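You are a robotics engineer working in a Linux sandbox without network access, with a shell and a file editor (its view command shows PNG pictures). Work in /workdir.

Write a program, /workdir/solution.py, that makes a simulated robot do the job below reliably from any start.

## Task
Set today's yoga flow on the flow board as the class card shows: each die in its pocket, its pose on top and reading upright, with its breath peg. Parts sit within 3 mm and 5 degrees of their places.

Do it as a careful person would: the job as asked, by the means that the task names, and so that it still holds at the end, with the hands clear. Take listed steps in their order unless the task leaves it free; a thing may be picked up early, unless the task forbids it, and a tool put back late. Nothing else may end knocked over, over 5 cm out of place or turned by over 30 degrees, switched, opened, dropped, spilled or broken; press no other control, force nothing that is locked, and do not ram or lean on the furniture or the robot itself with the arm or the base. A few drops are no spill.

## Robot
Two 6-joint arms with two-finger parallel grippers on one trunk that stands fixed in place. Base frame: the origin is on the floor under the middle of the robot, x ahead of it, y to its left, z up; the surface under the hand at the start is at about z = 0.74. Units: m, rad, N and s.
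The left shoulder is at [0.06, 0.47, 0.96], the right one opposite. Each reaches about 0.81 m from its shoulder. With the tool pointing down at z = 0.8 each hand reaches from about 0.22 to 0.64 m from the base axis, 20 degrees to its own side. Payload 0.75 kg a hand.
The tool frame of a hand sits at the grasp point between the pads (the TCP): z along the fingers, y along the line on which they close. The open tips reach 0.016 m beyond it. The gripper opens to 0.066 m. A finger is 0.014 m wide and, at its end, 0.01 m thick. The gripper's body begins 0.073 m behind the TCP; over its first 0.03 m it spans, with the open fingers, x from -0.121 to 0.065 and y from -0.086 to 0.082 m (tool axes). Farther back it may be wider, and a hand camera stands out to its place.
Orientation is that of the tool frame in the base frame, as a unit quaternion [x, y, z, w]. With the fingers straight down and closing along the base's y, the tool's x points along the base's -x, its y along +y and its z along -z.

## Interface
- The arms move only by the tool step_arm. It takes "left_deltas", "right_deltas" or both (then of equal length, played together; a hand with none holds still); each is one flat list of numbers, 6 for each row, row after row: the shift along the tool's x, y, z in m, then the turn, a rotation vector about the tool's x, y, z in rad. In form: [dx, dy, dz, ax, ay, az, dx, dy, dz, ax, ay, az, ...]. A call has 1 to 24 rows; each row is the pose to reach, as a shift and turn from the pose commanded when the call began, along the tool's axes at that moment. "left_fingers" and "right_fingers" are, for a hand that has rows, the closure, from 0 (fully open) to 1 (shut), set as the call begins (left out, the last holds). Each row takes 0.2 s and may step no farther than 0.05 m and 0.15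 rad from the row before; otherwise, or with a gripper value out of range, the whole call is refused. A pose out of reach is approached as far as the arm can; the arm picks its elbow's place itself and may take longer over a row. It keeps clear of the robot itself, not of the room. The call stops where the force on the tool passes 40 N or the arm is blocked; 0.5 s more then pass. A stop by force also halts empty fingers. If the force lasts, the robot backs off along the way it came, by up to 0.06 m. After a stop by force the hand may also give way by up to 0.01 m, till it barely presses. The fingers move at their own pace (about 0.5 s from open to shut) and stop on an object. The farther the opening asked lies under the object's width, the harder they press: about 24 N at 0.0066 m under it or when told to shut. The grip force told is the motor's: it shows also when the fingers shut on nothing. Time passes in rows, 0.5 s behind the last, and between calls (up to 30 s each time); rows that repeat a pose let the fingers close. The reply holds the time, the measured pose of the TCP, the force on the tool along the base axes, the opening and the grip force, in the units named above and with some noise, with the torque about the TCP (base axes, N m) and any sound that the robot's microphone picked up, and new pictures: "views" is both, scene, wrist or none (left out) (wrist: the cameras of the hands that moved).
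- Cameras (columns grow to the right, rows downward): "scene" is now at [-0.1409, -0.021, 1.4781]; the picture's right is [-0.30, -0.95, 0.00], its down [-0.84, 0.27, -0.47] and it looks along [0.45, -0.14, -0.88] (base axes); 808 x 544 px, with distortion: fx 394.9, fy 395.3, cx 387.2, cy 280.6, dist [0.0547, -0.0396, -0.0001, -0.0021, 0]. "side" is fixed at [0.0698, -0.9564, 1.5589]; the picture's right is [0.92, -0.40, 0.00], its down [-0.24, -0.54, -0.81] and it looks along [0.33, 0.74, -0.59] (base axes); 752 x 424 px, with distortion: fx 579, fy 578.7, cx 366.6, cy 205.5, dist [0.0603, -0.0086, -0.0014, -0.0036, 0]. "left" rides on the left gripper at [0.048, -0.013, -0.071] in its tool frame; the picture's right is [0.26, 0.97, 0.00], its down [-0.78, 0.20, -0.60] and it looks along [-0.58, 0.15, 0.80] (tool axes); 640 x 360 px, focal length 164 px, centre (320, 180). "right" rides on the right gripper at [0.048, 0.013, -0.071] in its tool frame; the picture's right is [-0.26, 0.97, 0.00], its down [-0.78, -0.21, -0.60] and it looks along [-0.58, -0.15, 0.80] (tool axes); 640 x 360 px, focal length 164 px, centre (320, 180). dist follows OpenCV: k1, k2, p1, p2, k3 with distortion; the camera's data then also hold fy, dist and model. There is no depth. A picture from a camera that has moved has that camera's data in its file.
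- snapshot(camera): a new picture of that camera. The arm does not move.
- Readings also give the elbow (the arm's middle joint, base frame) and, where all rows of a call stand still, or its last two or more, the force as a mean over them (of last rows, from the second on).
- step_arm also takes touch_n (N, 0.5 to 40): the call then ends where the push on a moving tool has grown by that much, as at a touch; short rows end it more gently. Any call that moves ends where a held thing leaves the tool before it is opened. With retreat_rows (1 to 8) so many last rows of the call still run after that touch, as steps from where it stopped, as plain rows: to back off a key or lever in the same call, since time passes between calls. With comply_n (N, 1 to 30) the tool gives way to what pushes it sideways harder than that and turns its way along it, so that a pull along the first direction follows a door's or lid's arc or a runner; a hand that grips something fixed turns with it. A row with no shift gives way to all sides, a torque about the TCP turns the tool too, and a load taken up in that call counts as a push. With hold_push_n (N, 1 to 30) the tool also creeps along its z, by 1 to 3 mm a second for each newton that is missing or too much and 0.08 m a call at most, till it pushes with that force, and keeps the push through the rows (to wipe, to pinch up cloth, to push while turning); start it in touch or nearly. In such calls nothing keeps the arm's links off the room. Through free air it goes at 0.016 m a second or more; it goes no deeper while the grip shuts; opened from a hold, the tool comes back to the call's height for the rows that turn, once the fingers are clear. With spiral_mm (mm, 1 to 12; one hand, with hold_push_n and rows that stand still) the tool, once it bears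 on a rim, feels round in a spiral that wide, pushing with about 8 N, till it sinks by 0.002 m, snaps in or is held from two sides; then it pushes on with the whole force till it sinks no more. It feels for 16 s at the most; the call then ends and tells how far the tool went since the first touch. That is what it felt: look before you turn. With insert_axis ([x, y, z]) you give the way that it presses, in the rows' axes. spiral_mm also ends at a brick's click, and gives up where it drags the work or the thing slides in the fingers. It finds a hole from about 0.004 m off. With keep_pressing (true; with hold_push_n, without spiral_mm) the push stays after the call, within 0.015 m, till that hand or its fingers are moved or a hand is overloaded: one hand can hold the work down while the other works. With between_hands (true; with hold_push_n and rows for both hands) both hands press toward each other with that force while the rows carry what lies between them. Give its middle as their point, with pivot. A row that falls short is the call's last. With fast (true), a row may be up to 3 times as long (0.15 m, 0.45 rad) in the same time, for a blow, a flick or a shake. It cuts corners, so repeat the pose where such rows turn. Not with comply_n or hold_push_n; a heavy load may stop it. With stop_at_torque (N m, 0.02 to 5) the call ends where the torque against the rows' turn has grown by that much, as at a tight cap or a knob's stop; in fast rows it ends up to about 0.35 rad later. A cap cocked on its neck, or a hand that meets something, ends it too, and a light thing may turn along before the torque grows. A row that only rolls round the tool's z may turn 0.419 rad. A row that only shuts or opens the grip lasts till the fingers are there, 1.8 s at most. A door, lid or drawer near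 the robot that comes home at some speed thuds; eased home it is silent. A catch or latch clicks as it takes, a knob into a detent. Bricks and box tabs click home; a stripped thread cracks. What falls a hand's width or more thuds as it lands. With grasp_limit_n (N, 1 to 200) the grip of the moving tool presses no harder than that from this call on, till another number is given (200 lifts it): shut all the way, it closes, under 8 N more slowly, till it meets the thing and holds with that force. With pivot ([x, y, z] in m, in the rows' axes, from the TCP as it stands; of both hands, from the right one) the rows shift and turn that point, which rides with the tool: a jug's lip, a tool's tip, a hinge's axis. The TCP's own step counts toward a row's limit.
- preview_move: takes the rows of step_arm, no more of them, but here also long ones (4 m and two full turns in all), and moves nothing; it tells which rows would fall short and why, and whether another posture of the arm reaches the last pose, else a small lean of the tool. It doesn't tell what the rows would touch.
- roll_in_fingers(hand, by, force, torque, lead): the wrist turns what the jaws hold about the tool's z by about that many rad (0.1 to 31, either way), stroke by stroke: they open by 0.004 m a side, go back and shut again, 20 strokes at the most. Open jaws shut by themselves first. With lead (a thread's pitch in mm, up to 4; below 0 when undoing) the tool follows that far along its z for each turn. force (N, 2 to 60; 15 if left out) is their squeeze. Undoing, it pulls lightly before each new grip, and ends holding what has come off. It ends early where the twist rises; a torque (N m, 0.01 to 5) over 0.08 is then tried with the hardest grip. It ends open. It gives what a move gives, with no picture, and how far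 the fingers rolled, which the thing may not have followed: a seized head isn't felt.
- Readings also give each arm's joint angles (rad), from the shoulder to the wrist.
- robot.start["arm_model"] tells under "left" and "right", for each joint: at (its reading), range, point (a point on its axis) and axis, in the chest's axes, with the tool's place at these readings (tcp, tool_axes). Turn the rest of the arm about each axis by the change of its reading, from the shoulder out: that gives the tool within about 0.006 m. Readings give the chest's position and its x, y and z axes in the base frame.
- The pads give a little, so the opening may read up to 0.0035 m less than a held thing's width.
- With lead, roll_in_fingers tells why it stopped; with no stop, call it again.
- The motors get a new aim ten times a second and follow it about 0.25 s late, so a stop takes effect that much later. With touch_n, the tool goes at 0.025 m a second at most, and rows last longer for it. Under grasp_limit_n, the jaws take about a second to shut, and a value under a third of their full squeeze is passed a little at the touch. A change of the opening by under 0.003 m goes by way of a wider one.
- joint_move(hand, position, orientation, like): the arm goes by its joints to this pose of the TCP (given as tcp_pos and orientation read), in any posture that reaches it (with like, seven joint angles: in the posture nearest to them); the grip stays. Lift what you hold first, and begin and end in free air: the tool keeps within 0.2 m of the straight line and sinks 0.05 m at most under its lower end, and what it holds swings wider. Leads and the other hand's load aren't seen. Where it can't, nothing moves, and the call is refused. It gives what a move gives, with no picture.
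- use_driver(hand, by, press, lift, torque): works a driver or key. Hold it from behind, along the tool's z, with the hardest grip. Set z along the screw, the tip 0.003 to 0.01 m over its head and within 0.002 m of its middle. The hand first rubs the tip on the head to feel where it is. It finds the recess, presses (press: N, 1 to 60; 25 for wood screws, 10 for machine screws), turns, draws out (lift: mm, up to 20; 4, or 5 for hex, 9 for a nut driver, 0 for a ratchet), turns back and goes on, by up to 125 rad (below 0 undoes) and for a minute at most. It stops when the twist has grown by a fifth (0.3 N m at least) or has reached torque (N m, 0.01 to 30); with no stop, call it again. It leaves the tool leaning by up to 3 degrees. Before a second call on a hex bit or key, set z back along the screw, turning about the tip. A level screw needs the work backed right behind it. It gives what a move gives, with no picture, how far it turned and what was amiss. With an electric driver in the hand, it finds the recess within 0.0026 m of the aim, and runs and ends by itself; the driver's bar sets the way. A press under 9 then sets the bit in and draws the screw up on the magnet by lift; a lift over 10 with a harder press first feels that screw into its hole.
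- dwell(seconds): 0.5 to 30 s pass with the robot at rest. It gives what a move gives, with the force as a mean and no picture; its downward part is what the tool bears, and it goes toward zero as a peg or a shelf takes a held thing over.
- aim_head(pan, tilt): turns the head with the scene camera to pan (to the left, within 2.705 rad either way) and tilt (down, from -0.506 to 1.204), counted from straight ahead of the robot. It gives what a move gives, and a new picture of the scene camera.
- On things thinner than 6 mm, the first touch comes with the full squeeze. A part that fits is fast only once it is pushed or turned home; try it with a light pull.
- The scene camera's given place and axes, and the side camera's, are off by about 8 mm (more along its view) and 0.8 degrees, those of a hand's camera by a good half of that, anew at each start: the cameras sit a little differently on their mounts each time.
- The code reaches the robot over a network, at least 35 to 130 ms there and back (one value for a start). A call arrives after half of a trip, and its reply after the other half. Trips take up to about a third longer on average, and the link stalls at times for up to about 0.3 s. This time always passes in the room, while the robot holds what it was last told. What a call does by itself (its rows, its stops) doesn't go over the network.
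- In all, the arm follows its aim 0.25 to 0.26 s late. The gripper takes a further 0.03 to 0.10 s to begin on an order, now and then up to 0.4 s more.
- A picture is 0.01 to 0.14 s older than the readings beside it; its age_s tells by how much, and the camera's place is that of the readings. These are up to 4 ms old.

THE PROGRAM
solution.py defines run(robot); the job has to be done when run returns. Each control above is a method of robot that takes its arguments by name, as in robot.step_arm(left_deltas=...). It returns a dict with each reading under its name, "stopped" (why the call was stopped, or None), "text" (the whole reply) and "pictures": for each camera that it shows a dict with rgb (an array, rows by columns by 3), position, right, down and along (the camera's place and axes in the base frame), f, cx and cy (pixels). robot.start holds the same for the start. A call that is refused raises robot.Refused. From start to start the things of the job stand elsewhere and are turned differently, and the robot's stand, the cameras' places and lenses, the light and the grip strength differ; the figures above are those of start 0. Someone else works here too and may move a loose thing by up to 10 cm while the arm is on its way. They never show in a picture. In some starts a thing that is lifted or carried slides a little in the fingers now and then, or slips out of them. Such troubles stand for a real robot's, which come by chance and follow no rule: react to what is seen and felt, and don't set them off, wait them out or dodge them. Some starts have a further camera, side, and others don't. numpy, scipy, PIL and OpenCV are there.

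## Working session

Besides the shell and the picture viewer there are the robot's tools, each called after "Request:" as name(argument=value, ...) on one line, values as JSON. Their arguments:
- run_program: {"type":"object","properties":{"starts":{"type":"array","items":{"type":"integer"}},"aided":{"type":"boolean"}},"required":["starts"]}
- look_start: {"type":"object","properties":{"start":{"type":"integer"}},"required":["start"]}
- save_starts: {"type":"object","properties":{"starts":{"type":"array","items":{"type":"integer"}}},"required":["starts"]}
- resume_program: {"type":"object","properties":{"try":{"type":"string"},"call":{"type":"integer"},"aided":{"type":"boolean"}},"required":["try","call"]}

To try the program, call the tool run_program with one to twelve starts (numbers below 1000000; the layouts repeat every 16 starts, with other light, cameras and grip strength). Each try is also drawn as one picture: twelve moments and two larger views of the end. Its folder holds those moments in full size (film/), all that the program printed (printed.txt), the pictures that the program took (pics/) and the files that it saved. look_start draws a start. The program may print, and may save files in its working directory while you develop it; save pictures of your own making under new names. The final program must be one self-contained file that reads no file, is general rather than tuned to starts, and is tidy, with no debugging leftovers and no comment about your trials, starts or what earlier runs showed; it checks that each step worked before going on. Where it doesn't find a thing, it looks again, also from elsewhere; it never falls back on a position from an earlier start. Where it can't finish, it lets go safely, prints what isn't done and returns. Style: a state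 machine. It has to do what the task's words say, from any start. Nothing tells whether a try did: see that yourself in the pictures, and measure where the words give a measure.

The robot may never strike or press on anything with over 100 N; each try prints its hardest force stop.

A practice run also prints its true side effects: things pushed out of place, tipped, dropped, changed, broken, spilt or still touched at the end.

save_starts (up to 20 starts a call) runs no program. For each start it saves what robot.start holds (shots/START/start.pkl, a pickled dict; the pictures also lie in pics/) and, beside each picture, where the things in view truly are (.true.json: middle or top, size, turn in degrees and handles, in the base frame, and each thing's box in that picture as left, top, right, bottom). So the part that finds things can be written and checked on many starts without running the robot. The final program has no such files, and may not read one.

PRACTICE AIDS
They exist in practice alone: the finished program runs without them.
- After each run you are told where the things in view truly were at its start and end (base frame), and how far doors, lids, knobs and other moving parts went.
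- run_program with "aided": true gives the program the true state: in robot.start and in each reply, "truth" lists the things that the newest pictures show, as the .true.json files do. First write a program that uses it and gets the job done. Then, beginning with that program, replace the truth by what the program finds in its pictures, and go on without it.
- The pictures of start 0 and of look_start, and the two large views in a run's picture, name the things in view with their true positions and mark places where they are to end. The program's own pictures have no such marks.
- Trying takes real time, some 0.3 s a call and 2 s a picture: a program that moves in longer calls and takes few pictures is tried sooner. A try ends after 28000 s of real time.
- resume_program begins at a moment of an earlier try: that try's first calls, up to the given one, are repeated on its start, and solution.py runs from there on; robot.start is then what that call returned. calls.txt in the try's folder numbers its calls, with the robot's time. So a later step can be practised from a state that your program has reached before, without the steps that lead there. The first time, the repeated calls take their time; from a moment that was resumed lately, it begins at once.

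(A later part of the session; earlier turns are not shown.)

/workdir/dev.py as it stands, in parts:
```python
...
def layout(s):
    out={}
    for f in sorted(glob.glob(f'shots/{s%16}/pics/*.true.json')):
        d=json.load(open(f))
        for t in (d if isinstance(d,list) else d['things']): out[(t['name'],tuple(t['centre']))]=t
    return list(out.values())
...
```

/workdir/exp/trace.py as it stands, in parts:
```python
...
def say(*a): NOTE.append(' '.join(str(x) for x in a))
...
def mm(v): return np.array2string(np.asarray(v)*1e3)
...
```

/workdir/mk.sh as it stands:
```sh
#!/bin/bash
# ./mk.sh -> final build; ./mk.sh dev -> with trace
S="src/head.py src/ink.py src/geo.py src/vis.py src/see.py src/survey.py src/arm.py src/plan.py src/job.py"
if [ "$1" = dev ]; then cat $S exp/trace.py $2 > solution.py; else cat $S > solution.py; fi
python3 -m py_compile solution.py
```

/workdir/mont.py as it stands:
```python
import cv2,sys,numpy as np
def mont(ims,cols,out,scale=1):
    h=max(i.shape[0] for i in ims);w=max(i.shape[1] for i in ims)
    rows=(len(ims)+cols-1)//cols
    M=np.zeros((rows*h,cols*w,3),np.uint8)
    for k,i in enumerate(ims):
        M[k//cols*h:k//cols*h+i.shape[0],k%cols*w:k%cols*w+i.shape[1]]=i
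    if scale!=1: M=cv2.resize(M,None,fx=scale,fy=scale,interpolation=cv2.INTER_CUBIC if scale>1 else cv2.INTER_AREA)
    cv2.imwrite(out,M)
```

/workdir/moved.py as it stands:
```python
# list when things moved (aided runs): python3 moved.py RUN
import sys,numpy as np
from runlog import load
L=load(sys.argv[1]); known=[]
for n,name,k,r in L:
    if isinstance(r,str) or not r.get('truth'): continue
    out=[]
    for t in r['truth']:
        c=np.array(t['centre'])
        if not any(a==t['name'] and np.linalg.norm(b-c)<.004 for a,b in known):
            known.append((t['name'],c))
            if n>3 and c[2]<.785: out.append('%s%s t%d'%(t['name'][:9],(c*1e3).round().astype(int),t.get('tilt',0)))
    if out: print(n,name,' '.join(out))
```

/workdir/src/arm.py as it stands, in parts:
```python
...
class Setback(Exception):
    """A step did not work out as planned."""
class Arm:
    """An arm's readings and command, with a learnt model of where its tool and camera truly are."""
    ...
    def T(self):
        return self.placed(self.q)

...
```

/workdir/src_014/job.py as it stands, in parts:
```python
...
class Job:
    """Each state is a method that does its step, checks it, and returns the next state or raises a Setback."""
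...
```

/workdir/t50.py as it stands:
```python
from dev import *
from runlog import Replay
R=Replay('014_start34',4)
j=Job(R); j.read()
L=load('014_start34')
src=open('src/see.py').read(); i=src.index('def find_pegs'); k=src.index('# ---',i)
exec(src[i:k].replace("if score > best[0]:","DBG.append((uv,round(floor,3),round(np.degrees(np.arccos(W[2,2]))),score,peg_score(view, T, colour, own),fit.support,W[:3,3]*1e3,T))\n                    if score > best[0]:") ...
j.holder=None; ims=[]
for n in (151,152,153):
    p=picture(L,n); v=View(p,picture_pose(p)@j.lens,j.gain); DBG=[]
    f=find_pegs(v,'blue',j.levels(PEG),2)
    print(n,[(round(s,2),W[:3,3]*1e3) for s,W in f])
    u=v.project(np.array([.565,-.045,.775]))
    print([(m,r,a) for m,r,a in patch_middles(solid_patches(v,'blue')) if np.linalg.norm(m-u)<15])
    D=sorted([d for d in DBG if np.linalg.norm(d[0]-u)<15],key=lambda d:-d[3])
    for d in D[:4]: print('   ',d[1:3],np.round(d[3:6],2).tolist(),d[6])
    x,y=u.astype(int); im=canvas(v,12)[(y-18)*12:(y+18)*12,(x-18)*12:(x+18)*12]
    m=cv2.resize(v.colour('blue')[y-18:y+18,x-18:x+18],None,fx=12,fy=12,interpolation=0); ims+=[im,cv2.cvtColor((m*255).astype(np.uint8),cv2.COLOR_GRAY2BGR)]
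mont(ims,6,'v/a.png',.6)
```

```bash
cd /workdir && cat > exp/drop.py <<'E'

# ---- practice only: let parts fall at random moments
import os
DROPS=[0]; _send=Arm.send; JOB=[]
_init=Job.__init__
def _i2(j,r):
    _init(j,r); JOB.append(j); j.rng=np.random.default_rng(int(abs(r.start['left_tcp_pos'][0])*1e6)+int(time.time())//600)
Job.__init__=_i2
def _send2(a,aims,opening=None,**k):
    j=JOB[0] if JOB else None
    f=sys._getframe(1); names=[]
    while f: names.append(f.f_code.co_name); f=f.f_back
    if j and j.H is not None and opening is None and DROPS[0]<MAXDROPS and 'recover' not in names and 'let_go' not in names:
        p=PDROP['insert'] if 'insert' in names else PDROP['carry'] if 'carry' in names else PDROP['other']
        if j.rng.random()<p:
            DROPS[0]+=1; n=len(aims); cut=int(n*(j.rng.random() if 'carry' not in names else j.rng.random()**.4))
            if cut: _send(a,aims[:cut])
            say('    DROP',j.robot.n,j.part,'at',mm((a.T@j.H)[:3,3]))
            _send(a,(list(aims[cut:])+[aims[-1]]*2)[:2] if 'carry' in names else [a.aim]*2,a.width+.007)
            _send(a,[a.aim]*3,0.0)
            raise Setback('dropped on purpose')
    _send(a,aims,opening,**k)
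Arm.send=_send2
MAXDROPS=7; PDROP=dict(insert=.07,carry=.22,other=.04)
E
python3 t30.py 'runs/010_*' 2>&1 | cut -c1-260 | grep -v "holder\|card" | head -50
```

```text
10 [(340, np.float64(0.92)), (80, np.float64(0.22))] board off [ 3.   6.2  0. ] [ 0.   0.  -1.1] lean [-0.3 -0.1 -0. ] -20.95306774373096
  gr 0.76 [-0.6  2.2] 0; pu 0.76 [-0.1  2.2] 0; re 0.74 [ 0.5  1. ] -2; ye 0.58 [ 2.7  2.2] 3; te 0.57 [ 0.9  2.6] -1; bl 0.57 [-0.4  1.5] 3; 
  b 0.78 [-1.3  2.8] 0; b 0.70 [-2.7  0.6] 0; b 0.45 [ 2.8  1.7] 0; o 0.78 [-0.7  1.4] 0; o 0.74 [-1.9 -3.9] 89; o 0.73 [-1.4  1.2] 0; 
11 [(340, np.float64(0.92)), (100, np.float64(0.27))] board off [-9.3  5.9  0. ] [ 0.  -0.  -0.7] lean [-0.2  0.3 -0. ] -9.036803323732133
  gr 0.88 [-0.1  0.6] -1; pu 0.77 [ 0.2  1.2] 0; re 0.88 [-0.1  0.9] 0; ye 0.76 [ 1.4  1.6] -1; te 0.72 [ 0.5  1.2] -1; bl 0.88 [-0.2  0.7] 0; 
  b 0.94 [-1.2  0.9] 0; b 0.91 [-1.5  1.1] 0; b 0.84 [-1.  0.] 0; o 1.11 [-0.8  1.1] 0; o 1.01 [-0.5  0.7] 0; o 0.98 [-0.5  0.6] 0; 
12 [(323, np.float64(0.9)), (110, np.float64(0.31))] board off [ 15.2   5.    0. ] [ 0.   0.  -1.2] lean [-0.  -0.2 -0. ] 13.130665673622977
  gr 0.74 [-1.5  1.7] -1; pu 0.77 [ 1.7  2.7] 2; re 0.71 [ 0.5  2.5] 1; ye 0.47 [ 2.5  1.8] 0; te 0.59 [ 0.6  2.4] -1; bl 0.83 [-0.5  1.5] -5; 
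  b 0.73 [-0.6  0.5] 0; b 0.69 [-1.4  1.5] 0; b 0.63 [-2.7  0.4] 0; o 0.94 [-2.9  1.1] 0; o 0.94 [-3.1  0.7] 0; o 0.93 [-0.9  2.4] 0; 
13 [(346, np.float64(0.97)), (123, np.float64(0.33))] board off [ 19.9   0.2   0. ] [-0.  0. -0.] lean [ 0.2 -0.3 -0. ] 6.798329202284181
  gr 0.79 [-0.7  0.7] 1; pu 0.83 [-0.4 -0. ] -2; re 0.83 [-0.5 -0.3] -2; ye 0.57 [ 0.2  0.3] -1; te 0.62 [-1.1  0.3] 0; bl 0.78 [-1.7 -0.1] -2; 
  b 0.74 [-3.4 -0.7] 0; b 0.71 [-3.1  0.1] 0; b 0.60 [-1.1 -0.8] 0; o 0.95 [-3.2 -0. ] 0; o 0.84 [-2.8 -0.2] 0; o 0.77 [-3.2  0.7] 0; 
15 [(326, np.float64(0.91)), (113, np.float64(0.32))] board off [ 10.4   3.7   0. ] [-0.   0.  -0.4] lean [ 0.  -0.2 -0. ] -3.7277019666901445
  gr 0.88 [-1.3 -0.2] -1; pu 0.70 [-0.6  1.2] 3; re 0.88 [-0.6  0.8] 0; ye 0.59 [-0.4  1.1] 4; te 0.62 [-0.9  0.9] 0; bl 0.88 [-1.2  0.2] 5; 
  b 0.88 [-1.5 -0.1] 0; b 0.76 [-1.5 -0.3] 0; b 0.74 [-2.   0.2] 0; o 0.96 [-1.7 -0.6] 0; o 0.82 [-1.3 -0. ] 0; o 0.81 [-1.8 -0.5] 0; 
t2 [(308, np.float64(0.86)), (117, np.float64(0.32))] board off [ 12.7   2.8   0. ] [ 0.   0.  -0.5] lean [-0. -0.  0.] 11.649352377912091
  gr 0.82 [-0.7  0.8] 0; pu 0.88 [ 0.4  2.4] 1; re 0.90 [ 0.5  0.8] -2; ye 0.87 [ 1.   1.4] 0; te 0.78 [ 0.7  2.4] 0; bl 0.88 [-1.  1.] 0; 
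  b 0.93 [-1.2  0.6] 0; b 0.88 [ 0.5  0.8] 0; b 0.86 [-2.5  0.2] 0; o 1.09 [-1.9  0.3] 0; o 1.02 [-1.8  1.2] 0; o 1.01 [-0.2  1.7] 0; 
t5 [(335, np.float64(0.91)), (221, np.float64(0.6))] board off [  1.3  17.    0. ] [-0.   0.  -0.4] lean [ 0.3 -0.1 -0. ] -6.3431642088443985
  gr 0.86 [ 0.7 -2.1] -2; pu 0.89 [-0.6  0.7] 0; re 0.84 [-0.  -0.5] 0; ye 0.81 [-0.4 -0.2] 0; te 0.87 [-1.4 -1.3] 1; bl 0.90 [-0.8 -1.3] -3; 
  b 0.91 [-1.3 -1.8] 0; b 0.86 [-0.2 -1.9] 0; b 0.84 [-1.5 -1.5] 0; o 1.09 [-0.7 -1.6] 0; o 1.07 [-0.7 -2.4] 0; o 1.06 [ 0.7 -1.8] 0; 
t8 [(331, np.float64(0.9)), (107, np.float64(0.29))] board off [ -6.3 -11.2   0. ] [ 0.  -0.  -0.2] lean [-0.4  0.3  0. ] -1.6099461128492587
  gr 0.82 [ 0.6 -0.7] 0; pu 0.80 [-0.9 -0. ] 0; re 0.85 [ 0.3  0.1] 0; ye 0.74 [-0.4 -0. ] 0; te 0.68 [-0.4  0.6] -1; bl 0.80 [-0.3 -1.1] -9; 
  b 0.85 [-0.6 -0.4] 0; b 0.85 [-1.1 -0.3] 0; b 0.75 [-0.1 -1.1] 0; o 1.11 [ 0.8 -1.8] 0; o 0.99 [ 0.7 -1.2] 0; o 0.86 [-1.2 -1.8] 0; 
```

```bash
cd /workdir && python3 t50.py | grep -v "^\[" ; python3 sim.py 'runs/008_*' 2>&1 | grep -i "layout\|undone\|NO"
```

```text
151 [(np.float64(0.8), array([433. , -68.8, 760.7])), (np.float64(0.78), array([ 484.5,  143.2,  760.3])), (np.float64(0.68), array([573.7, -42.2, 775.2]))]
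    (0.766, 90) [0.68, 0.9, 0.64] [573.7 -42.2 775.2]
    (0.766, 0) [0.67, 0.77, 0.57] [568.1 -40.8 775. ]
    (0.766, 90) [0.65, 0.87, 0.64] [573.7 -42.2 775.2]
    (0.766, 0) [0.65, 0.74, 0.57] [557.4 -39.9 786. ]
152 [(np.float64(0.85), array([ 488.7,  138.9,  760.3])), (np.float64(0.82), array([437.4, -73.9, 760.8])), (np.float64(0.68), array([575.1, -45.8, 775.4]))]
    (0.766, 0) [0.68, 0.78, 0.59] [575.1 -45.8 775.4]
    (0.766, 90) [0.64, 0.84, 0.68] [579.2 -47.6 775.2]
    (0.766, 90) [0.63, 0.84, 0.66] [576.7 -47.9 774.6]
    (0.766, 0) [0.6, 0.72, 0.45] [567.1 -45.7 787. ]
153 [(np.float64(0.88), array([ 477.8,  146.2,  760.4])), (np.float64(0.85), array([426.5, -64.8, 760.8])), (np.float64(0.64), array([565.1, -37.5, 775.9]))]
    (0.766, 0) [0.64, 0.76, 0.48] [565.1 -37.5 775.9]
    (0.766, 0) [0.63, 0.73, 0.55] [554.2 -36.4 786.9]
    (0.766, 90) [0.58, 0.79, 0.61] [563.3 -34.7 774.1]
    (0.766, 90) [0.58, 0.8, 0.57] [564.2 -34.  774.4]
layout 0 spots 9 parts 12
  undone [] grasps 17 54s
layout 1 spots 6 parts 12
  undone [] grasps 18 32s
layout 3 spots 9 parts 12
  undone [] grasps 16 30s
layout 4 spots 7 parts 12
  undone [] grasps 19 72s
layout 6 spots 7 parts 12
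  undone [] grasps 17 49s
layout 7 spots 9 parts 12
  undone [] grasps 16 42s
layout 9 spots 5 parts 12
  undone [] grasps 15 25s
layout 14 spots 9 parts 12
  undone [] grasps 16 29s
```

```bash
cd /workdir && python3 t30.py 'runs/0[01][08]_*' 2>&1 | grep "^  b " | cut -c1-75 > v/new.txt; mv src src_new; cp -r src_014 src; python3 t30.py 'runs/0[01][08]_*' 2>&1 | grep "^  b " | cut -c1-75 > v/old.txt; rm -r src; mv src_new src; paste v/old.txt v/new.txt; python3 -c "
from dev import *
for s in (6,7,9,10): print(s,[(t['name'][0],t['tilt']) for t in layout(s) if 'breath' in t['name']])"
```

```text
  b 0.88 [-0.7 -0.8] 0; b 0.83 [-1.4 -0.1] 0; b 0.78 [-0.5 -0.1] 0; o 1.08 	  b 0.89 [-0.7 -0.8] 0; b 0.83 [-1.4 -0.1] 0; b 0.78 [-0.5 -0.1] 0; o 1.08 
  b 0.90 [-1.3  0.1] 0; b 0.80 [-1.4  0.4] 0; b 0.79 [-0.7 -0.2] 0; o 1.07 	  b 0.90 [-1.3  0.1] 0; b 0.80 [-1.4  0.4] 0; b 0.79 [-0.7 -0.2] 0; o 1.07 
  b 0.86 [-2.1 -1. ] 0; b 0.85 [-2.7 -1.1] 0; b 0.74 [-2.3  0.2] 0; o 1.03 	  b 0.86 [-2.1 -1. ] 0; b 0.85 [-2.7 -1.1] 0; b 0.74 [-2.3  0.2] 0; o 1.03 
  b 0.78 [-0.  -0.6] 0; b 0.77 [-1.3  0.2] 0; b 0.76 [-0.8 -0.4] 0; o 0.97 	  b 0.78 [-0.  -0.6] 0; b 0.77 [-1.3  0.2] 0; b 0.76 [-0.8 -0.4] 0; o 0.97 
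  b 0.97 [-0.9 -2.9] 0; b 0.77 [-0.9 -3. ] 0; b 0.72 [-2. -3.] 0; o 1.02 [-	  b 0.97 [-0.9 -2.9] 0; b 0.77 [-0.9 -3. ] 0; b 0.72 [-2. -3.] 0; o 1.02 [-
  b 0.92 [-0.8 -1.3] 0; b 0.91 [-0.5 -1.5] 0; b 0.88 [ 0.5 -0.5] 0; o 1.08 	  b 0.92 [-0.8 -1.3] 0; b 0.91 [-0.5 -1.5] 0; b 0.87 [ 0.7 -0.6] 0; o 1.08 
  b 0.85 [-1.6  0.7] 0; b 0.74 [-1.6 -0.1] 0; b 0.54 [-1.2 -7.6] 89; o 1.15	  b 0.85 [-1.6  0.7] 0; b 0.74 [-1.6 -0.1] 0; b 0.67 [-1.3 -5.9] 90; o 1.15
  b 0.83 [-3.   0.3] 0; b 0.76 [ 0.3 -0.4] 0; b 0.75 [-2.6  0.3] 0; o 1.10 	  b 0.83 [-3.   0.3] 0; b 0.76 [ 0.3 -0.4] 0; b 0.75 [-2.6  0.3] 0; o 1.10 
  b 0.78 [-1.2  2.7] 0; b 0.70 [-2.7  0.6] 0; b 0.45 [ 2.8  1.7] 0; o 0.78 	  b 0.78 [-1.3  2.8] 0; b 0.70 [-2.7  0.6] 0; b 0.45 [ 2.8  1.7] 0; o 0.78 
  b 0.94 [-1.2  0.9] 0; b 0.91 [-1.5  1.1] 0; b 0.84 [-1.  0.] 0; o 1.11 [-	  b 0.94 [-1.2  0.9] 0; b 0.91 [-1.5  1.1] 0; b 0.84 [-1.  0.] 0; o 1.11 [-
  b 0.69 [-0.8  0.4] 0; b 0.69 [-1.4  1.5] 0; b 0.63 [-2.7  0.4] 0; o 0.94 	  b 0.73 [-0.6  0.5] 0; b 0.69 [-1.4  1.5] 0; b 0.63 [-2.7  0.4] 0; o 0.94 
  b 0.74 [-3.4 -0.7] 0; b 0.71 [-3.1  0.1] 0; b 0.60 [-1.1 -0.8] 0; o 0.95 	  b 0.74 [-3.4 -0.7] 0; b 0.71 [-3.1  0.1] 0; b 0.60 [-1.1 -0.8] 0; o 0.95 
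  b 0.82 [-1.7  0.1] 0; b 0.76 [-1.5 -0.3] 0; b 0.74 [-2.   0.2] 0; o 0.96 	  b 0.88 [-1.5 -0.1] 0; b 0.76 [-1.5 -0.3] 0; b 0.74 [-2.   0.2] 0; o 0.96 
  b 0.93 [-1.2  0.6] 0; b 0.92 [-0.   0.6] 0; b 0.86 [-2.5  0.2] 0; o 1.09 	  b 0.93 [-1.2  0.6] 0; b 0.88 [ 0.5  0.8] 0; b 0.86 [-2.5  0.2] 0; o 1.09 
  b 0.91 [-1.3 -1.8] 0; b 0.86 [-0.3 -1.9] 0; b 0.84 [-1.5 -1.5] 0; o 1.09 	  b 0.91 [-1.3 -1.8] 0; b 0.86 [-0.2 -1.9] 0; b 0.84 [-1.5 -1.5] 0; o 1.09 
  b 0.85 [-0.6 -0.4] 0; b 0.85 [-1.1 -0.3] 0; b 0.75 [-0.1 -1.1] 0; o 1.11 	  b 0.85 [-0.6 -0.4] 0; b 0.85 [-1.1 -0.3] 0; b 0.75 [-0.1 -1.1] 0; o 1.11 
6 [('b', 0), ('o', 0), ('o', 90), ('b', 0), ('b', 0), ('o', 0)]
7 [('b', 0), ('o', 90), ('o', 0), ('b', 0), ('b', 0), ('o', 0)]
9 [('b', 0), ('o', 0), ('o', 0), ('b', 0), ('b', 90), ('o', 0)]
10 [('b', 0), ('o', 0), ('o', 90), ('b', 0), ('b', 0), ('o', 0)]
```

```bash
cd /workdir && ./mk.sh dev exp/drop.py
```

```text
(no output)
```

Request:
run_program(starts=[35,38,39,41,42,43,46,47], aided=true)

```text
start 35: the program ran to its end; ended at 1873 s after 826 calls; force stops 0; side effects: none; picture: runs/015_start35/film.png
truly, at the start (base frame, m): flow board middle [0.581, 0.088, 0.753], turned -92.0 degrees; green pose die middle [0.376, 0.001, 0.76], turned -119.0 degrees; purple pose die middle [0.426, 0.274, 0.76], turned -83.0 degrees; red pose die middle [0.468, 0.138, 0.76], turned 179.0 degrees; yellow pose die middle [0.39, 0.349, 0.76], turned -14.0 degrees; teal pose die middle [0.331, 0.195, 0.76], turned 8.0 degrees; black pose die middle [0.388, 0.08, 0.76], turned 29.0 degrees; blue breath peg middle [0.374, -0.182, 0.755], turned -31.0 degrees; orange breath peg middle [0.296, 0.245, 0.755], turned -164.0 degrees; orange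 breath peg middle [0.319, -0.001, 0.755], turned -118.0 degrees; blue breath peg middle [0.364, 0.138, 0.755], turned -114.0 degrees; blue breath peg middle [0.317, 0.14, 0.755], turned -165.0 degrees; orange breath peg middle [0.543, -0.183, 0.755], turned -160.0 degrees; peg holder middle [0.395, -0.1, 0.75], turned -90.0 degrees; white petal middle [0.43, 0.539, 0.784], turned -90.0 degrees; white petal middle [0.515, 0.567, 0.784], turned -90.0 degrees
truly, at the end (base frame, m): flow board middle [0.581, 0.088, 0.753], turned -92.0 degrees; green pose die middle [0.603, 0.257, 0.774], turned -92.0 degrees; purple pose die middle [0.6, 0.19, 0.774], turned -92.0 degrees; red pose die middle [0.598, 0.122, 0.774], turned -92.0 degrees; yellow pose die middle [0.596, 0.053, 0.774], turned -92.0 degrees; teal pose die middle [0.594, -0.015, 0.774], turned -92.0 degrees; black pose die middle [0.591, -0.082, 0.774], turned -93.0 degrees; blue breath peg middle [0.346, -0.245, 0.748], turned -39.0 degrees; orange breath peg middle [0.542, 0.123, 0.77], turned -56.0 degrees; orange breath peg middle [0.545, 0.191, 0.77], turned -105.0 degrees; blue breath peg middle [0.547, 0.26, 0.77], turned 109.0 degrees; blue breath peg middle [0.209, 0.039, 0.055], turned 15.0 degrees; orange breath peg middle [0.613, -0.138, 0.749], turned -95.0 degrees; white petal middle [0.43, 0.539, 0.784], turned -90.0 degrees; white petal middle [0.43, 0.595, 0.784], turned -90.0 degrees; white petal middle [0.43, 0.651, 0.784], turned -90.0 degrees
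CARRY: dropped on purpose
CARRY: dropped on purpose
GRASP: the teal die does not sit in the fingers as it should
CARRY: dropped on purpose
CARRY: dropped on purpose
INSERT: dropped on purpose
GRASP: the left arm stopped: stopped in row 4 (left hand): the held thing left the tool; the commanded pose is now the measured one
CARRY: dropped on purpose
CARRY: dropped on purpose
CARRY: the right arm stopped: stopped in row 8 (right hand): the held thing left the tool; the commanded pose is now the measured one
APPROACH: the blue peg is not where it was
APPROACH: the blue peg is not where it was
APPROACH: the blue peg is not where it was
APPROACH: the blue peg is not where it was
APPROACH: no way to grip the blue peg
APPROACH: the blue peg is not where it was
APPROACH: the blue peg is not where it was
APPROACH: the blue peg is not where it was
APPROACH: no way to grip the orange peg
APPROACH: no way to grip the orange peg
APPROACH: no way to grip the orange peg
APPROACH: no way to grip the blue peg
APPROACH: no way to grip the blue peg
Not done: hole 4, hole 5, hole 6
VERDICT [(4, 'blue breath peg'), (5, 'blue breath peg'), (6, 'orange breath peg')]
calls 826 t 1872.9 real 2071 cpu 423

start 38: the program ran to its end; ended at 1536 s after 674 calls; force stops 0; side effects: none; picture: runs/015_start38/film.png
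truly, at the start (base frame, m): flow board middle [0.529, 0.206, 0.753], turned -86.0 degrees; green pose die middle [0.34, 0.009, 0.76], turned -89.0 degrees; purple pose die middle [0.365, 0.369, 0.76], turned 170.0 degrees; red pose die middle [0.402, 0.112, 0.76], turned -167.0 degrees; yellow pose die middle [0.279, 0.304, 0.76], turned -161.0 degrees; teal pose die middle [0.287, 0.184, 0.76], turned -7.0 degrees; black pose die middle [0.4, 0.049, 0.76], turned 7.0 degrees; blue breath peg middle [0.342, 0.06, 0.755], turned 151.0 degrees; orange breath peg middle [0.302, 0.125, 0.755], turned 41.0 degrees; orange breath peg middle [0.394, -0.159, 0.749], turned -35.0 degrees; blue breath peg middle [0.372, 0.168, 0.755], turned -177.0 degrees; blue breath peg middle [0.289, 0.032, 0.755], turned -168.0 degrees; orange breath peg middle [0.445, -0.045, 0.755], turned -116.0 degrees; peg holder middle [0.459, -0.134, 0.75], turned -124.0 degrees; white petal middle [0.38, 0.539, 0.784], turned -90.0 degrees; white petal middle [0.465, 0.567, 0.784], turned -90.0 degrees
truly, at the end (base frame, m): flow board middle [0.529, 0.206, 0.753], turned -86.0 degrees; green pose die middle [0.534, 0.377, 0.774], turned -86.0 degrees; purple pose die middle [0.539, 0.309, 0.774], turned -86.0 degrees; red pose die middle [0.544, 0.241, 0.774], turned -86.0 degrees; yellow pose die middle [0.548, 0.173, 0.774], turned -86.0 degrees; teal pose die middle [0.552, 0.105, 0.774], turned -86.0 degrees; black pose die middle [0.556, 0.038, 0.774], turned -86.0 degrees; blue breath peg middle [0.496, 0.102, 0.77], turned -92.0 degrees; orange breath peg middle [0.487, 0.237, 0.77], turned 66.0 degrees; orange breath peg middle [0.501, 0.034, 0.77], turned 165.0 degrees;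 blue breath peg middle [0.492, 0.17, 0.77], turned 152.0 degrees; blue breath peg middle [0.478, 0.373, 0.77], turned 170.0 degrees; orange breath peg middle [0.388, 0.16, 0.755], turned -98.0 degrees; white petal middle [0.38, 0.539, 0.784], turned -90.0 degrees; white petal middle [0.38, 0.595, 0.784], turned -90.0 degrees; white petal middle [0.38, 0.651, 0.784], turned -90.0 degrees
GRASP: dropped on purpose
INSERT: dropped on purpose
GRASP: the green die is not in the fingers
INSERT: the orange peg does not sit in the fingers as it should
INSERT: dropped on purpose
GRASP: dropped on purpose
INSERT: dropped on purpose
CARRY: dropped on purpose
CARRY: dropped on purpose
INSERT: the orange peg does not sit in the fingers as it should
GRASP: the orange peg is not in the fingers
INSERT: the orange peg does not sit in the fingers as it should
INSERT: the orange peg does not sit in the fingers as it should
INSERT: the orange peg does not sit in the fingers as it should
INSERT: the orange peg does not sit in the fingers as it should
INSERT: the orange peg does not sit in the fingers as it should
Not done: hole 2
VERDICT [(2, 'orange breath peg')]
calls 674 t 1535.8 real 1618 cpu 270

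start 39: the program ran to its end; ended at 1159 s after 548 calls; force stops 0; side effects: none; picture: runs/015_start39/film.png
truly, at the start (base frame, m): flow board middle [0.549, 0.079, 0.753], turned -95.0 degrees; green pose die middle [0.314, 0.002, 0.76], turned -101.0 degrees; purple pose die middle [0.394, 0.262, 0.76], turned 94.0 degrees; red pose die middle [0.361, 0.128, 0.76], turned 176.0 degrees; yellow pose die middle [0.303, 0.376, 0.76], turned 49.0 degrees; teal pose die middle [0.303, 0.22, 0.76], turned -25.0 degrees; black pose die middle [0.422, 0.098, 0.76], turned 21.0 degrees; blue breath peg middle [0.438, -0.125, 0.755], turned -7.0 degrees; orange breath peg middle [0.383, -0.158, 0.749], turned -180.0 degrees; orange breath peg middle [0.415, 0.045, 0.755], turned 174.0 degrees; blue breath peg middle [0.269, -0.175, 0.755], turned 58.0 degrees; blue breath peg middle [0.308, -0.169, 0.755], turned -165.0 degrees; orange breath peg middle [0.255, -0.127, 0.755], turned -131.0 degrees; peg holder middle [0.345, -0.1, 0.75], turned -90.0 degrees; white petal middle [0.38, 0.539, 0.784], turned -90.0 degrees; white petal middle [0.465, 0.567, 0.784], turned -90.0 degrees
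truly, at the end (base frame, m): flow board middle [0.548, 0.079, 0.753], turned -95.0 degrees; green pose die middle [0.58, 0.247, 0.774], turned -95.0 degrees; purple pose die middle [0.574, 0.179, 0.774], turned -95.0 degrees; red pose die middle [0.567, 0.11, 0.774], turned -95.0 degrees; yellow pose die middle [0.561, 0.043, 0.774], turned -95.0 degrees; teal pose die middle [0.554, -0.025, 0.774], turned -96.0 degrees; black pose die middle [0.548, -0.092, 0.774], turned -96.0 degrees; blue breath peg middle [0.525, 0.252, 0.77], turned 149.0 degrees; orange breath peg middle [0.493, -0.087, 0.77], turned -159.0 degrees; orange breath peg middle [0.518, 0.184, 0.77], turned 118.0 degrees; blue breath peg middle [0.499, -0.019, 0.77], turned -92.0 degrees; blue breath peg middle [0.505, 0.049, 0.77], turned -68.0 degrees; orange breath peg middle [0.512, 0.117, 0.77], turned -29.0 degrees; white petal middle [0.38, 0.539, 0.784], turned -90.0 degrees; white petal middle [0.38, 0.595, 0.784], turned -90.0 degrees; white petal middle [0.38, 0.651, 0.784], turned -90.0 degrees
INSERT: the blue peg does not sit in the fingers as it should
APPROACH: the purple die is not where it was
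CARRY: dropped on purpose
CARRY: dropped on purpose
INSERT: the orange peg does not sit in the fingers as it should
INSERT: the blue peg does not sit in the fingers as it should
GRASP: dropped on purpose
INSERT: dropped on purpose
GRASP: dropped on purpose
The flow is set.
VERDICT ok
calls 548 t 1159.0 real 1249 cpu 209

start 41: the program ran to its end; ended at 707 s after 257 calls; force stops 0; side effects: none; picture: runs/015_start41/film.png
truly, at the start (base frame, m): flow board middle [0.575, 0.17, 0.753], turned -96.0 degrees; green pose die middle [0.34, 0.07, 0.76], turned -84.0 degrees; purple pose die middle [0.322, 0.429, 0.76], turned -71.0 degrees; red pose die middle [0.42, 0.17, 0.76], turned -157.0 degrees; yellow pose die middle [0.328, 0.166, 0.76], turned -47.0 degrees; teal pose die middle [0.338, 0.298, 0.76], turned 22.0 degrees; black pose die middle [0.417, 0.064, 0.76], turned -20.0 degrees; blue breath peg middle [0.298, -0.092, 0.755], turned 98.0 degrees; orange breath peg middle [0.354, 0.02, 0.755], turned 134.0 degrees; orange breath peg middle [0.482, -0.128, 0.755], turned -139.0 degrees; blue breath peg middle [0.384, -0.148, 0.755], turned -159.0 degrees; blue breath peg middle [0.367, -0.125, 0.749], turned 0.0 degrees; orange breath peg middle [0.297, 0.017, 0.755], turned -29.0 degrees; peg holder middle [0.395, -0.05, 0.75], turned -90.0 degrees
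truly, at the end (base frame, m): flow board middle [0.574, 0.169, 0.753], turned -96.0 degrees; green pose die middle [0.34, 0.07, 0.76], turned -84.0 degrees; purple pose die middle [0.322, 0.429, 0.76], turned -71.0 degrees; red pose die middle [0.42, 0.17, 0.76], turned -157.0 degrees; yellow pose die middle [0.328, 0.166, 0.76], turned -47.0 degrees; teal pose die middle [0.338, 0.298, 0.76], turned 22.0 degrees; black pose die middle [0.573, -0.001, 0.774], turned -96.0 degrees; blue breath peg middle [0.524, 0.072, 0.77], turned -104.0 degrees; orange breath peg middle [0.354, 0.02, 0.755], turned 134.0 degrees; orange breath peg middle [0.501, -0.13, 0.749], turned -99.0 degrees; blue breath peg middle [0.384, -0.148, 0.755], turned -159.0 degrees; blue breath peg middle [0.367, -0.125, 0.749], turned 0.0 degrees; orange breath peg middle [0.297, 0.017, 0.755], turned -29.0 degrees; white petal middle [0.429, 0.589, 0.784], turned -90.0 degrees; white petal middle [0.429, 0.645, 0.784], turned -90.0 degrees; white petal middle [0.429, 0.701, 0.784], turned -90.0 degrees
GRASP: the fingers missed the blue peg
APPROACH: no way to grip the blue peg
GRASP: dropped on purpose
INSERT: dropped on purpose
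APPROACH: the orange peg is not where it was
APPROACH: the orange peg is not where it was
APPROACH: the orange peg is not where it was
APPROACH: the orange peg is not where it was
APPROACH: the orange peg is not where it was
APPROACH: the orange peg is not where it was
APPROACH: the orange peg is not where it was
Not done: pocket 1, pocket 2, pocket 3, pocket 4, pocket 5, hole 1, hole 2, hole 3, hole 4, hole 6
VERDICT [(1, 'green pose die'), (1, 'blue breath peg'), (2, 'purple pose die'), (2, 'orange breath peg'), (3, 'red pose die'), (3, 'orange breath peg'), (4, 'yellow pose die'), (4, 'blue breath peg'), (5, 'teal pose die'), (6, 'orange breath peg')]
calls 257 t 706.7 real 808 cpu 189

start 42: the program ran to its end; ended at 2165 s after 892 calls; force stops 0; side effects: none; picture: runs/015_start42/film.png
truly, at the start (base frame, m): flow board middle [0.586, 0.095, 0.753], turned -95.0 degrees; green pose die middle [0.369, -0.015, 0.76], turned -95.0 degrees; purple pose die middle [0.32, 0.076, 0.76], turned 11.0 degrees; red pose die middle [0.397, 0.062, 0.76], turned -148.0 degrees; yellow pose die middle [0.391, 0.295, 0.76], turned -74.0 degrees; teal pose die middle [0.333, 0.187, 0.76], turned -29.0 degrees; black pose die middle [0.433, -0.013, 0.76], turned -25.0 degrees; blue breath peg middle [0.465, -0.236, 0.755], turned 170.0 degrees; orange breath peg middle [0.434, 0.154, 0.755], turned -21.0 degrees; orange breath peg middle [0.356, -0.19, 0.749], turned -180.0 degrees; blue breath peg middle [0.451, 0.053, 0.755], turned -167.0 degrees; blue breath peg middle [0.316, -0.067, 0.755], turned 16.0 degrees; orange breath peg middle [0.381, 0.133, 0.755], turned 19.0 degrees; peg holder middle [0.409, -0.119, 0.75], turned -90.0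 degrees; white petal middle [0.43, 0.489, 0.784], turned -90.0 degrees
truly, at the end (base frame, m): flow board middle [0.586, 0.095, 0.753], turned -95.0 degrees; green pose die middle [0.616, 0.263, 0.774], turned -94.0 degrees; purple pose die middle [0.609, 0.196, 0.779], turned -95.0 degrees; red pose die middle [0.605, 0.128, 0.774], turned -95.0 degrees; yellow pose die middle [0.599, 0.06, 0.774], turned -95.0 degrees; teal pose die middle [0.594, -0.007, 0.774], turned -95.0 degrees; black pose die middle [0.589, -0.075, 0.774], turned -95.0 degrees; blue breath peg middle [0.538, -0.003, 0.77], turned 78.0 degrees; orange breath peg middle [0.554, 0.2, 0.77], turned 145.0 degrees; orange breath peg middle [0.533, -0.071, 0.77], turned -108.0 degrees; blue breath peg middle [0.544, 0.065, 0.77], turned -92.0 degrees; blue breath peg middle [0.56, 0.268, 0.77], turned -118.0 degrees; orange breath peg middle [0.549, 0.132, 0.77], turned -122.0 degrees; white petal middle [0.43, 0.545, 0.784], turned -90.0 degrees; white petal middle [0.43, 0.489, 0.784], turned -90.0 degrees; white petal middle [0.43, 0.601, 0.784], turned -90.0 degrees
INSERT: dropped on purpose
INSERT: dropped on purpose
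APPROACH: the yellow die is not where it was
INSERT: dropped on purpose
GRASP: dropped on purpose
CARRY: dropped on purpose
INSERT: dropped on purpose
CARRY: dropped on purpose
APPROACH: the yellow die is not where it was
Not done: pocket 2
VERDICT [(2, 'purple pose die')]
calls 892 t 2164.8 real 2269 cpu 597

start 43: the program ran to its end; ended at 1822 s after 811 calls; force stops 0; side effects: none; picture: runs/015_start43/film.png
truly, at the start (base frame, m): flow board middle [0.582, 0.132, 0.753], turned -95.0 degrees; green pose die middle [0.381, 0.095, 0.76], turned -73.0 degrees; purple pose die middle [0.457, 0.321, 0.76], turned 178.0 degrees; red pose die middle [0.398, 0.175, 0.76], turned -170.0 degrees; yellow pose die middle [0.355, 0.356, 0.76], turned 144.0 degrees; teal pose die middle [0.403, 0.25, 0.76], turned -36.0 degrees; black pose die middle [0.463, 0.076, 0.76], turned 3.0 degrees; blue breath peg middle [0.399, 0.023, 0.755], turned 82.0 degrees; orange breath peg middle [0.338, 0.297, 0.755], turned -100.0 degrees; orange breath peg middle [0.343, 0.021, 0.755], turned 116.0 degrees; blue breath peg middle [0.543, -0.125, 0.755], turned -10.0 degrees; blue breath peg middle [0.451, 0.025, 0.755], turned 171.0 degrees; orange breath peg middle [0.322, 0.123, 0.755], turned -157.0 degrees; peg holder middle [0.395, -0.05, 0.75], turned -90.0 degrees
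truly, at the end (base frame, m): flow board middle [0.579, 0.132, 0.753], turned -95.0 degrees; green pose die middle [0.609, 0.301, 0.774], turned -95.0 degrees; purple pose die middle [0.603, 0.233, 0.774], turned -95.0 degrees; red pose die middle [0.598, 0.165, 0.774], turned -95.0 degrees; yellow pose die middle [0.592, 0.097, 0.774], turned -95.0 degrees; teal pose die middle [0.586, 0.029, 0.774], turned -94.0 degrees; black pose die middle [0.582, -0.038, 0.774], turned -95.0 degrees; blue breath peg middle [0.536, 0.102, 0.77], turned -75.0 degrees; orange breath peg middle [0.547, 0.237, 0.77], turned 29.0 degrees; orange breath peg middle [0.526, -0.034, 0.77], turned 66.0 degrees; blue breath peg middle [0.531, 0.034, 0.77], turned 86.0 degrees; blue breath peg middle [0.458, 0.253, 0.755], turned -49.0 degrees; orange breath peg middle [0.542, 0.17, 0.77], turned -147.0 degrees; white petal middle [0.43, 0.589, 0.784], turned -90.0 degrees; white petal middle [0.43, 0.645, 0.784], turned -90.0 degrees; white petal middle [0.43, 0.701, 0.784], turned -90.0 degrees
SET_DOWN: dropped on purpose
INSERT: dropped on purpose
INSERT: dropped on purpose
CARRY: dropped on purpose
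CARRY: dropped on purpose
INSERT: dropped on purpose
CARRY: dropped on purpose
INSERT: the orange peg does not sit in the fingers as it should
GRASP: the black die does not sit in the fingers as it should
INSERT: the blue peg does not sit in the fingers as it should
INSERT: the blue peg does not sit in the fingers as it should
INSERT: the blue peg does not sit in the fingers as it should
APPROACH: the blue peg is not where it was
INSERT: the blue peg does not sit in the fingers as it should
INSERT: the blue peg does not sit in the fingers as it should
INSERT: the blue peg does not sit in the fingers as it should
INSERT: the blue peg does not sit in the fingers as it should
RECOVER: the left arm stopped: stopped in row 7 (left hand): the held thing left the tool; the commanded pose is now the measured one
APPROACH: the blue peg is not where it was
INSERT: the blue peg does not sit in the fingers as it should
INSERT: the blue peg does not sit in the fingers as it should
Not done: pocket 5, hole 1
VERDICT [(1, 'blue breath peg')]
calls 811 t 1822.3 real 1923 cpu 360

start 46: the program ran to its end; ended at 1430 s after 658 calls; force stops 0; side effects: none; picture: runs/015_start46/film.png
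truly, at the start (base frame, m): flow board middle [0.515, 0.01, 0.753], turned -90.0 degrees; green pose die middle [0.321, -0.076, 0.76], turned -109.0 degrees; purple pose die middle [0.285, 0.013, 0.76], turned -97.0 degrees; red pose die middle [0.348, 0.04, 0.76], turned -161.0 degrees; yellow pose die middle [0.367, 0.174, 0.76], turned -87.0 degrees; teal pose die middle [0.296, 0.149, 0.76], turned -1.0 degrees; black pose die middle [0.397, -0.084, 0.76], turned -26.0 degrees; blue breath peg middle [0.505, -0.263, 0.755], turned 134.0 degrees; orange breath peg middle [0.315, -0.15, 0.755], turned 47.0 degrees; orange breath peg middle [0.414, 0.059, 0.755], turned -97.0 degrees; blue breath peg middle [0.331, -0.278, 0.755], turned -110.0 degrees; blue breath peg middle [0.263, -0.09, 0.755], turned 54.0 degrees; orange breath peg middle [0.625, 0.092, 0.755], turned 174.0 degrees; peg holder middle [0.345, -0.2, 0.75], turned -90.0 degrees; white petal middle [0.379, 0.439, 0.784], turned -90.0 degrees
truly, at the end (base frame, m): flow board middle [0.515, 0.01, 0.753], turned -90.0 degrees; green pose die middle [0.531, 0.179, 0.774], turned -90.0 degrees; purple pose die middle [0.531, 0.112, 0.774], turned -90.0 degrees; red pose die middle [0.531, 0.043, 0.774], turned -90.0 degrees; yellow pose die middle [0.531, -0.025, 0.774], turned -90.0 degrees; teal pose die middle [0.53, -0.093, 0.774], turned -90.0 degrees; black pose die middle [0.531, -0.16, 0.774], turned -90.0 degrees; blue breath peg middle [0.475, -0.092, 0.77], turned 21.0 degrees; orange breath peg middle [0.363, -0.025, 0.749], turned -98.0 degrees; orange breath peg middle [0.474, 0.111, 0.77], turned 13.0 degrees; blue breath peg middle [0.474, -0.024, 0.77], turned -13.0 degrees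; blue breath peg middle [0.474, 0.18, 0.77], turned -72.0 degrees; orange breath peg middle [0.294, 0.133, 0.755], turned 0.0 degrees; white petal middle [0.379, 0.551, 0.784], turned -90.0 degrees; white petal middle [0.379, 0.607, 0.784], turned -90.0 degrees; white petal middle [0.379, 0.495, 0.784], turned -90.0 degrees
APPROACH: the green die is not where it was
CARRY: dropped on purpose
INSERT: dropped on purpose
CARRY: dropped on purpose
CARRY: dropped on purpose
INSERT: the orange peg does not sit in the fingers as it should
INSERT: dropped on purpose
GRASP: dropped on purpose
APPROACH: the orange peg is not where it was
INSERT: dropped on purpose
INSERT: the orange peg does not sit in the fingers as it should
APPROACH: the orange peg is not where it was
APPROACH: the orange peg is not where it was
APPROACH: the orange peg is not where it was
APPROACH: the orange peg is not where it was
APPROACH: the orange peg is not where it was
INSERT: the orange peg does not sit in the fingers as it should
INSERT: the orange peg does not sit in the fingers as it should
Not done: hole 3, hole 6
VERDICT [(3, 'orange breath peg'), (6, 'orange breath peg')]
calls 658 t 1429.9 real 1550 cpu 285

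start 47: the program ran to its end; ended at 1480 s after 652 calls; force stops 0; side effects: none; picture: runs/015_start47/film.png
truly, at the start (base frame, m): flow board middle [0.59, 0.123, 0.753], turned -92.0 degrees; green pose die middle [0.348, 0.11, 0.76], turned -69.0 degrees; purple pose die middle [0.514, 0.383, 0.76], turned -172.0 degrees; red pose die middle [0.458, 0.218, 0.76], turned -164.0 degrees; yellow pose die middle [0.466, 0.321, 0.76], turned -164.0 degrees; teal pose die middle [0.34, 0.291, 0.76], turned -33.0 degrees; black pose die middle [0.445, 0.079, 0.76], turned 7.0 degrees; blue breath peg middle [0.305, 0.046, 0.755], turned -121.0 degrees; orange breath peg middle [0.407, -0.15, 0.755], turned -37.0 degrees; orange breath peg middle [0.403, 0.163, 0.755], turned 157.0 degrees; blue breath peg middle [0.316, -0.084, 0.755], turned -68.0 degrees; blue breath peg middle [0.344, -0.138, 0.755], turned -135.0 degrees; orange breath peg middle [0.468, -0.127, 0.755], turned 94.0 degrees; peg holder middle [0.395, -0.05, 0.75], turned -90.0 degrees; white petal middle [0.429, 0.589, 0.784], turned -90.0 degrees; white petal middle [0.514, 0.617, 0.784], turned -90.0 degrees
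truly, at the end (base frame, m): flow board middle [0.591, 0.123, 0.753], turned -92.0 degrees; green pose die middle [0.612, 0.293, 0.774], turned -92.0 degrees; purple pose die middle [0.609, 0.224, 0.78], turned -92.0 degrees; red pose die middle [0.608, 0.157, 0.774], turned -92.0 degrees; yellow pose die middle [0.605, 0.089, 0.774], turned -92.0 degrees; teal pose die middle [0.603, 0.02, 0.774], turned -92.0 degrees; black pose die middle [0.6, -0.047, 0.774], turned -92.0 degrees; blue breath peg middle [0.463, 0.263, 0.755], turned -140.0 degrees; orange breath peg middle [0.552, 0.159, 0.77], turned 39.0 degrees; orange breath peg middle [0.554, 0.227, 0.77], turned -133.0 degrees; blue breath peg middle [0.549, 0.091, 0.77], turned -64.0 degrees; blue breath peg middle [0.547, 0.023, 0.77], turned -110.0 degrees; orange breath peg middle [0.545, -0.045, 0.77], turned 145.0 degrees; white petal middle [0.429, 0.589, 0.784], turned -90.0 degrees; white petal middle [0.429, 0.645, 0.784], turned -90.0 degrees; white petal middle [0.429, 0.701, 0.784], turned -90.0 degrees
APPROACH: the purple die is not where it was
GRASP: dropped on purpose
INSERT: dropped on purpose
CARRY: dropped on purpose
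INSERT: dropped on purpose
GRASP: dropped on purpose
CARRY: dropped on purpose
INSERT: the blue peg does not sit in the fingers as it should
APPROACH: no way to grip the orange peg
APPROACH: the purple die is not where it was
CARRY: dropped on purpose
APPROACH: the purple die is not where it was
APPROACH: the blue peg is not where it was
APPROACH: no way to grip the orange peg
APPROACH: the purple die is not where it was
APPROACH: the blue peg does not keep its place
APPROACH: the blue peg is not where it was
APPROACH: the purple die is not where it was
APPROACH: the blue peg is not where it was
APPROACH: the purple die is not where it was
APPROACH: the blue peg is not where it was
APPROACH: the purple die is not where it was
Not done: pocket 2, hole 1
VERDICT [(1, 'blue breath peg'), (2, 'purple pose die')]
calls 652 t 1480.0 real 1547 cpu 293
```

```bash
cd /workdir; for r in 38 43 46; do grep -n "!! sight_held" -B3 runs/015_start$r/trace.txt | cut -c1-190 | grep -v "^--" | head -16; echo; done
```

```text
103-approach #142 t=327 ->GRASP L(-45,15)@[310 -52 771] hold 0
104-      glide #143 lag [ 1.1  0.5 -1.2] z 769.9
105-      glide #145 lag [ 0.3 -0.4 -0.6] z 818.9
106:  !! sight_held #145 the green die is not in the fingers
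154-      glide #200 lag [-0.6 -1.9 -0.2] z 789.2
155-      glide #201 lag [ 0.4  0.   2.5] z 788.4
156-    poor sight 0.00
157:  !! sight_held #202 the orange peg does not sit in the fingers as it should
356-      glide #443 lag [-1.2 -1.  -0.6] z 791.7
357-      glide #444 lag [-0.4  0.4  0.8] z 789.6
358-    poor sight 0.00
359:  !! sight_held #445 the orange peg does not sit in the fingers as it should
406-approach #500 t=1134 ->GRASP L(-154,30)@[ 359  221  774] hold 0
407-      glide #501 lag [-2.1  0.6 -1.4] z 772.1
408-      glide #503 lag [ 0.2 -0.4 -0.1] z 821.6
409:  !! sight_held #503 the orange peg is not in the fingers

204-      glide #258 lag [ 0.1 -0.   1.4] z 795.5
205-      glide #259 lag [ 0.4 -0.1  1.4] z 789.0
206-    poor sight 0.00
207:  !! sight_held #260 the orange peg does not sit in the fingers as it should
275-      glide #335 lag [-1.7  0.4 -1.9] z 770.7
276-      glide #337 lag [-1.3  2.2 -2.5] z 818.4
277-    poor sight 0.14
278:  !! sight_held #338 the black die does not sit in the fingers as it should
326-      glide #397 lag [ 0.2  0.4 -0.8] z 792.1
327-      glide #398 lag [ 0.  -0.4  0.8] z 787.2
328-    poor sight 0.00
329:  !! sight_held #399 the blue peg does not sit in the fingers as it should
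367-      glide #443 lag [ 0.1  1.9  0.4] z 790.3
368-      glide #444 lag [ 0.1 -0.1  0.1] z 786.6
369-    poor sight 0.00
370:  !! sight_held #445 the blue peg does not sit in the fingers as it should

291-      glide #356 lag [-0.5 -0.3  0.3] z 792.5
292-      glide #357 lag [ 0.   0.2  1.4] z 787.2
293-    poor sight 0.00
294:  !! sight_held #358 the orange peg does not sit in the fingers as it should
440-      glide #547 lag [-0.5  0.6 -0.4] z 787.1
441-      glide #548 lag [ 0.2 -0.   0.6] z 784.6
442-    poor sight 0.00
443:  !! sight_held #549 the orange peg does not sit in the fingers as it should
490-      glide #621 lag [-1.2  1.2  1.1] z 793.1
491-      glide #622 lag [-0.   0.2  2.1] z 787.6
492-    poor sight 0.00
493:  !! sight_held #623 the orange peg does not sit in the fingers as it should
511-      glide #646 lag [-0.3  1.1  0.3] z 793.0
512-      glide #647 lag [-0.1 -0.   0.9] z 787.1
513-    poor sight 0.00
514:  !! sight_held #648 the orange peg does not sit in the fingers as it should
```

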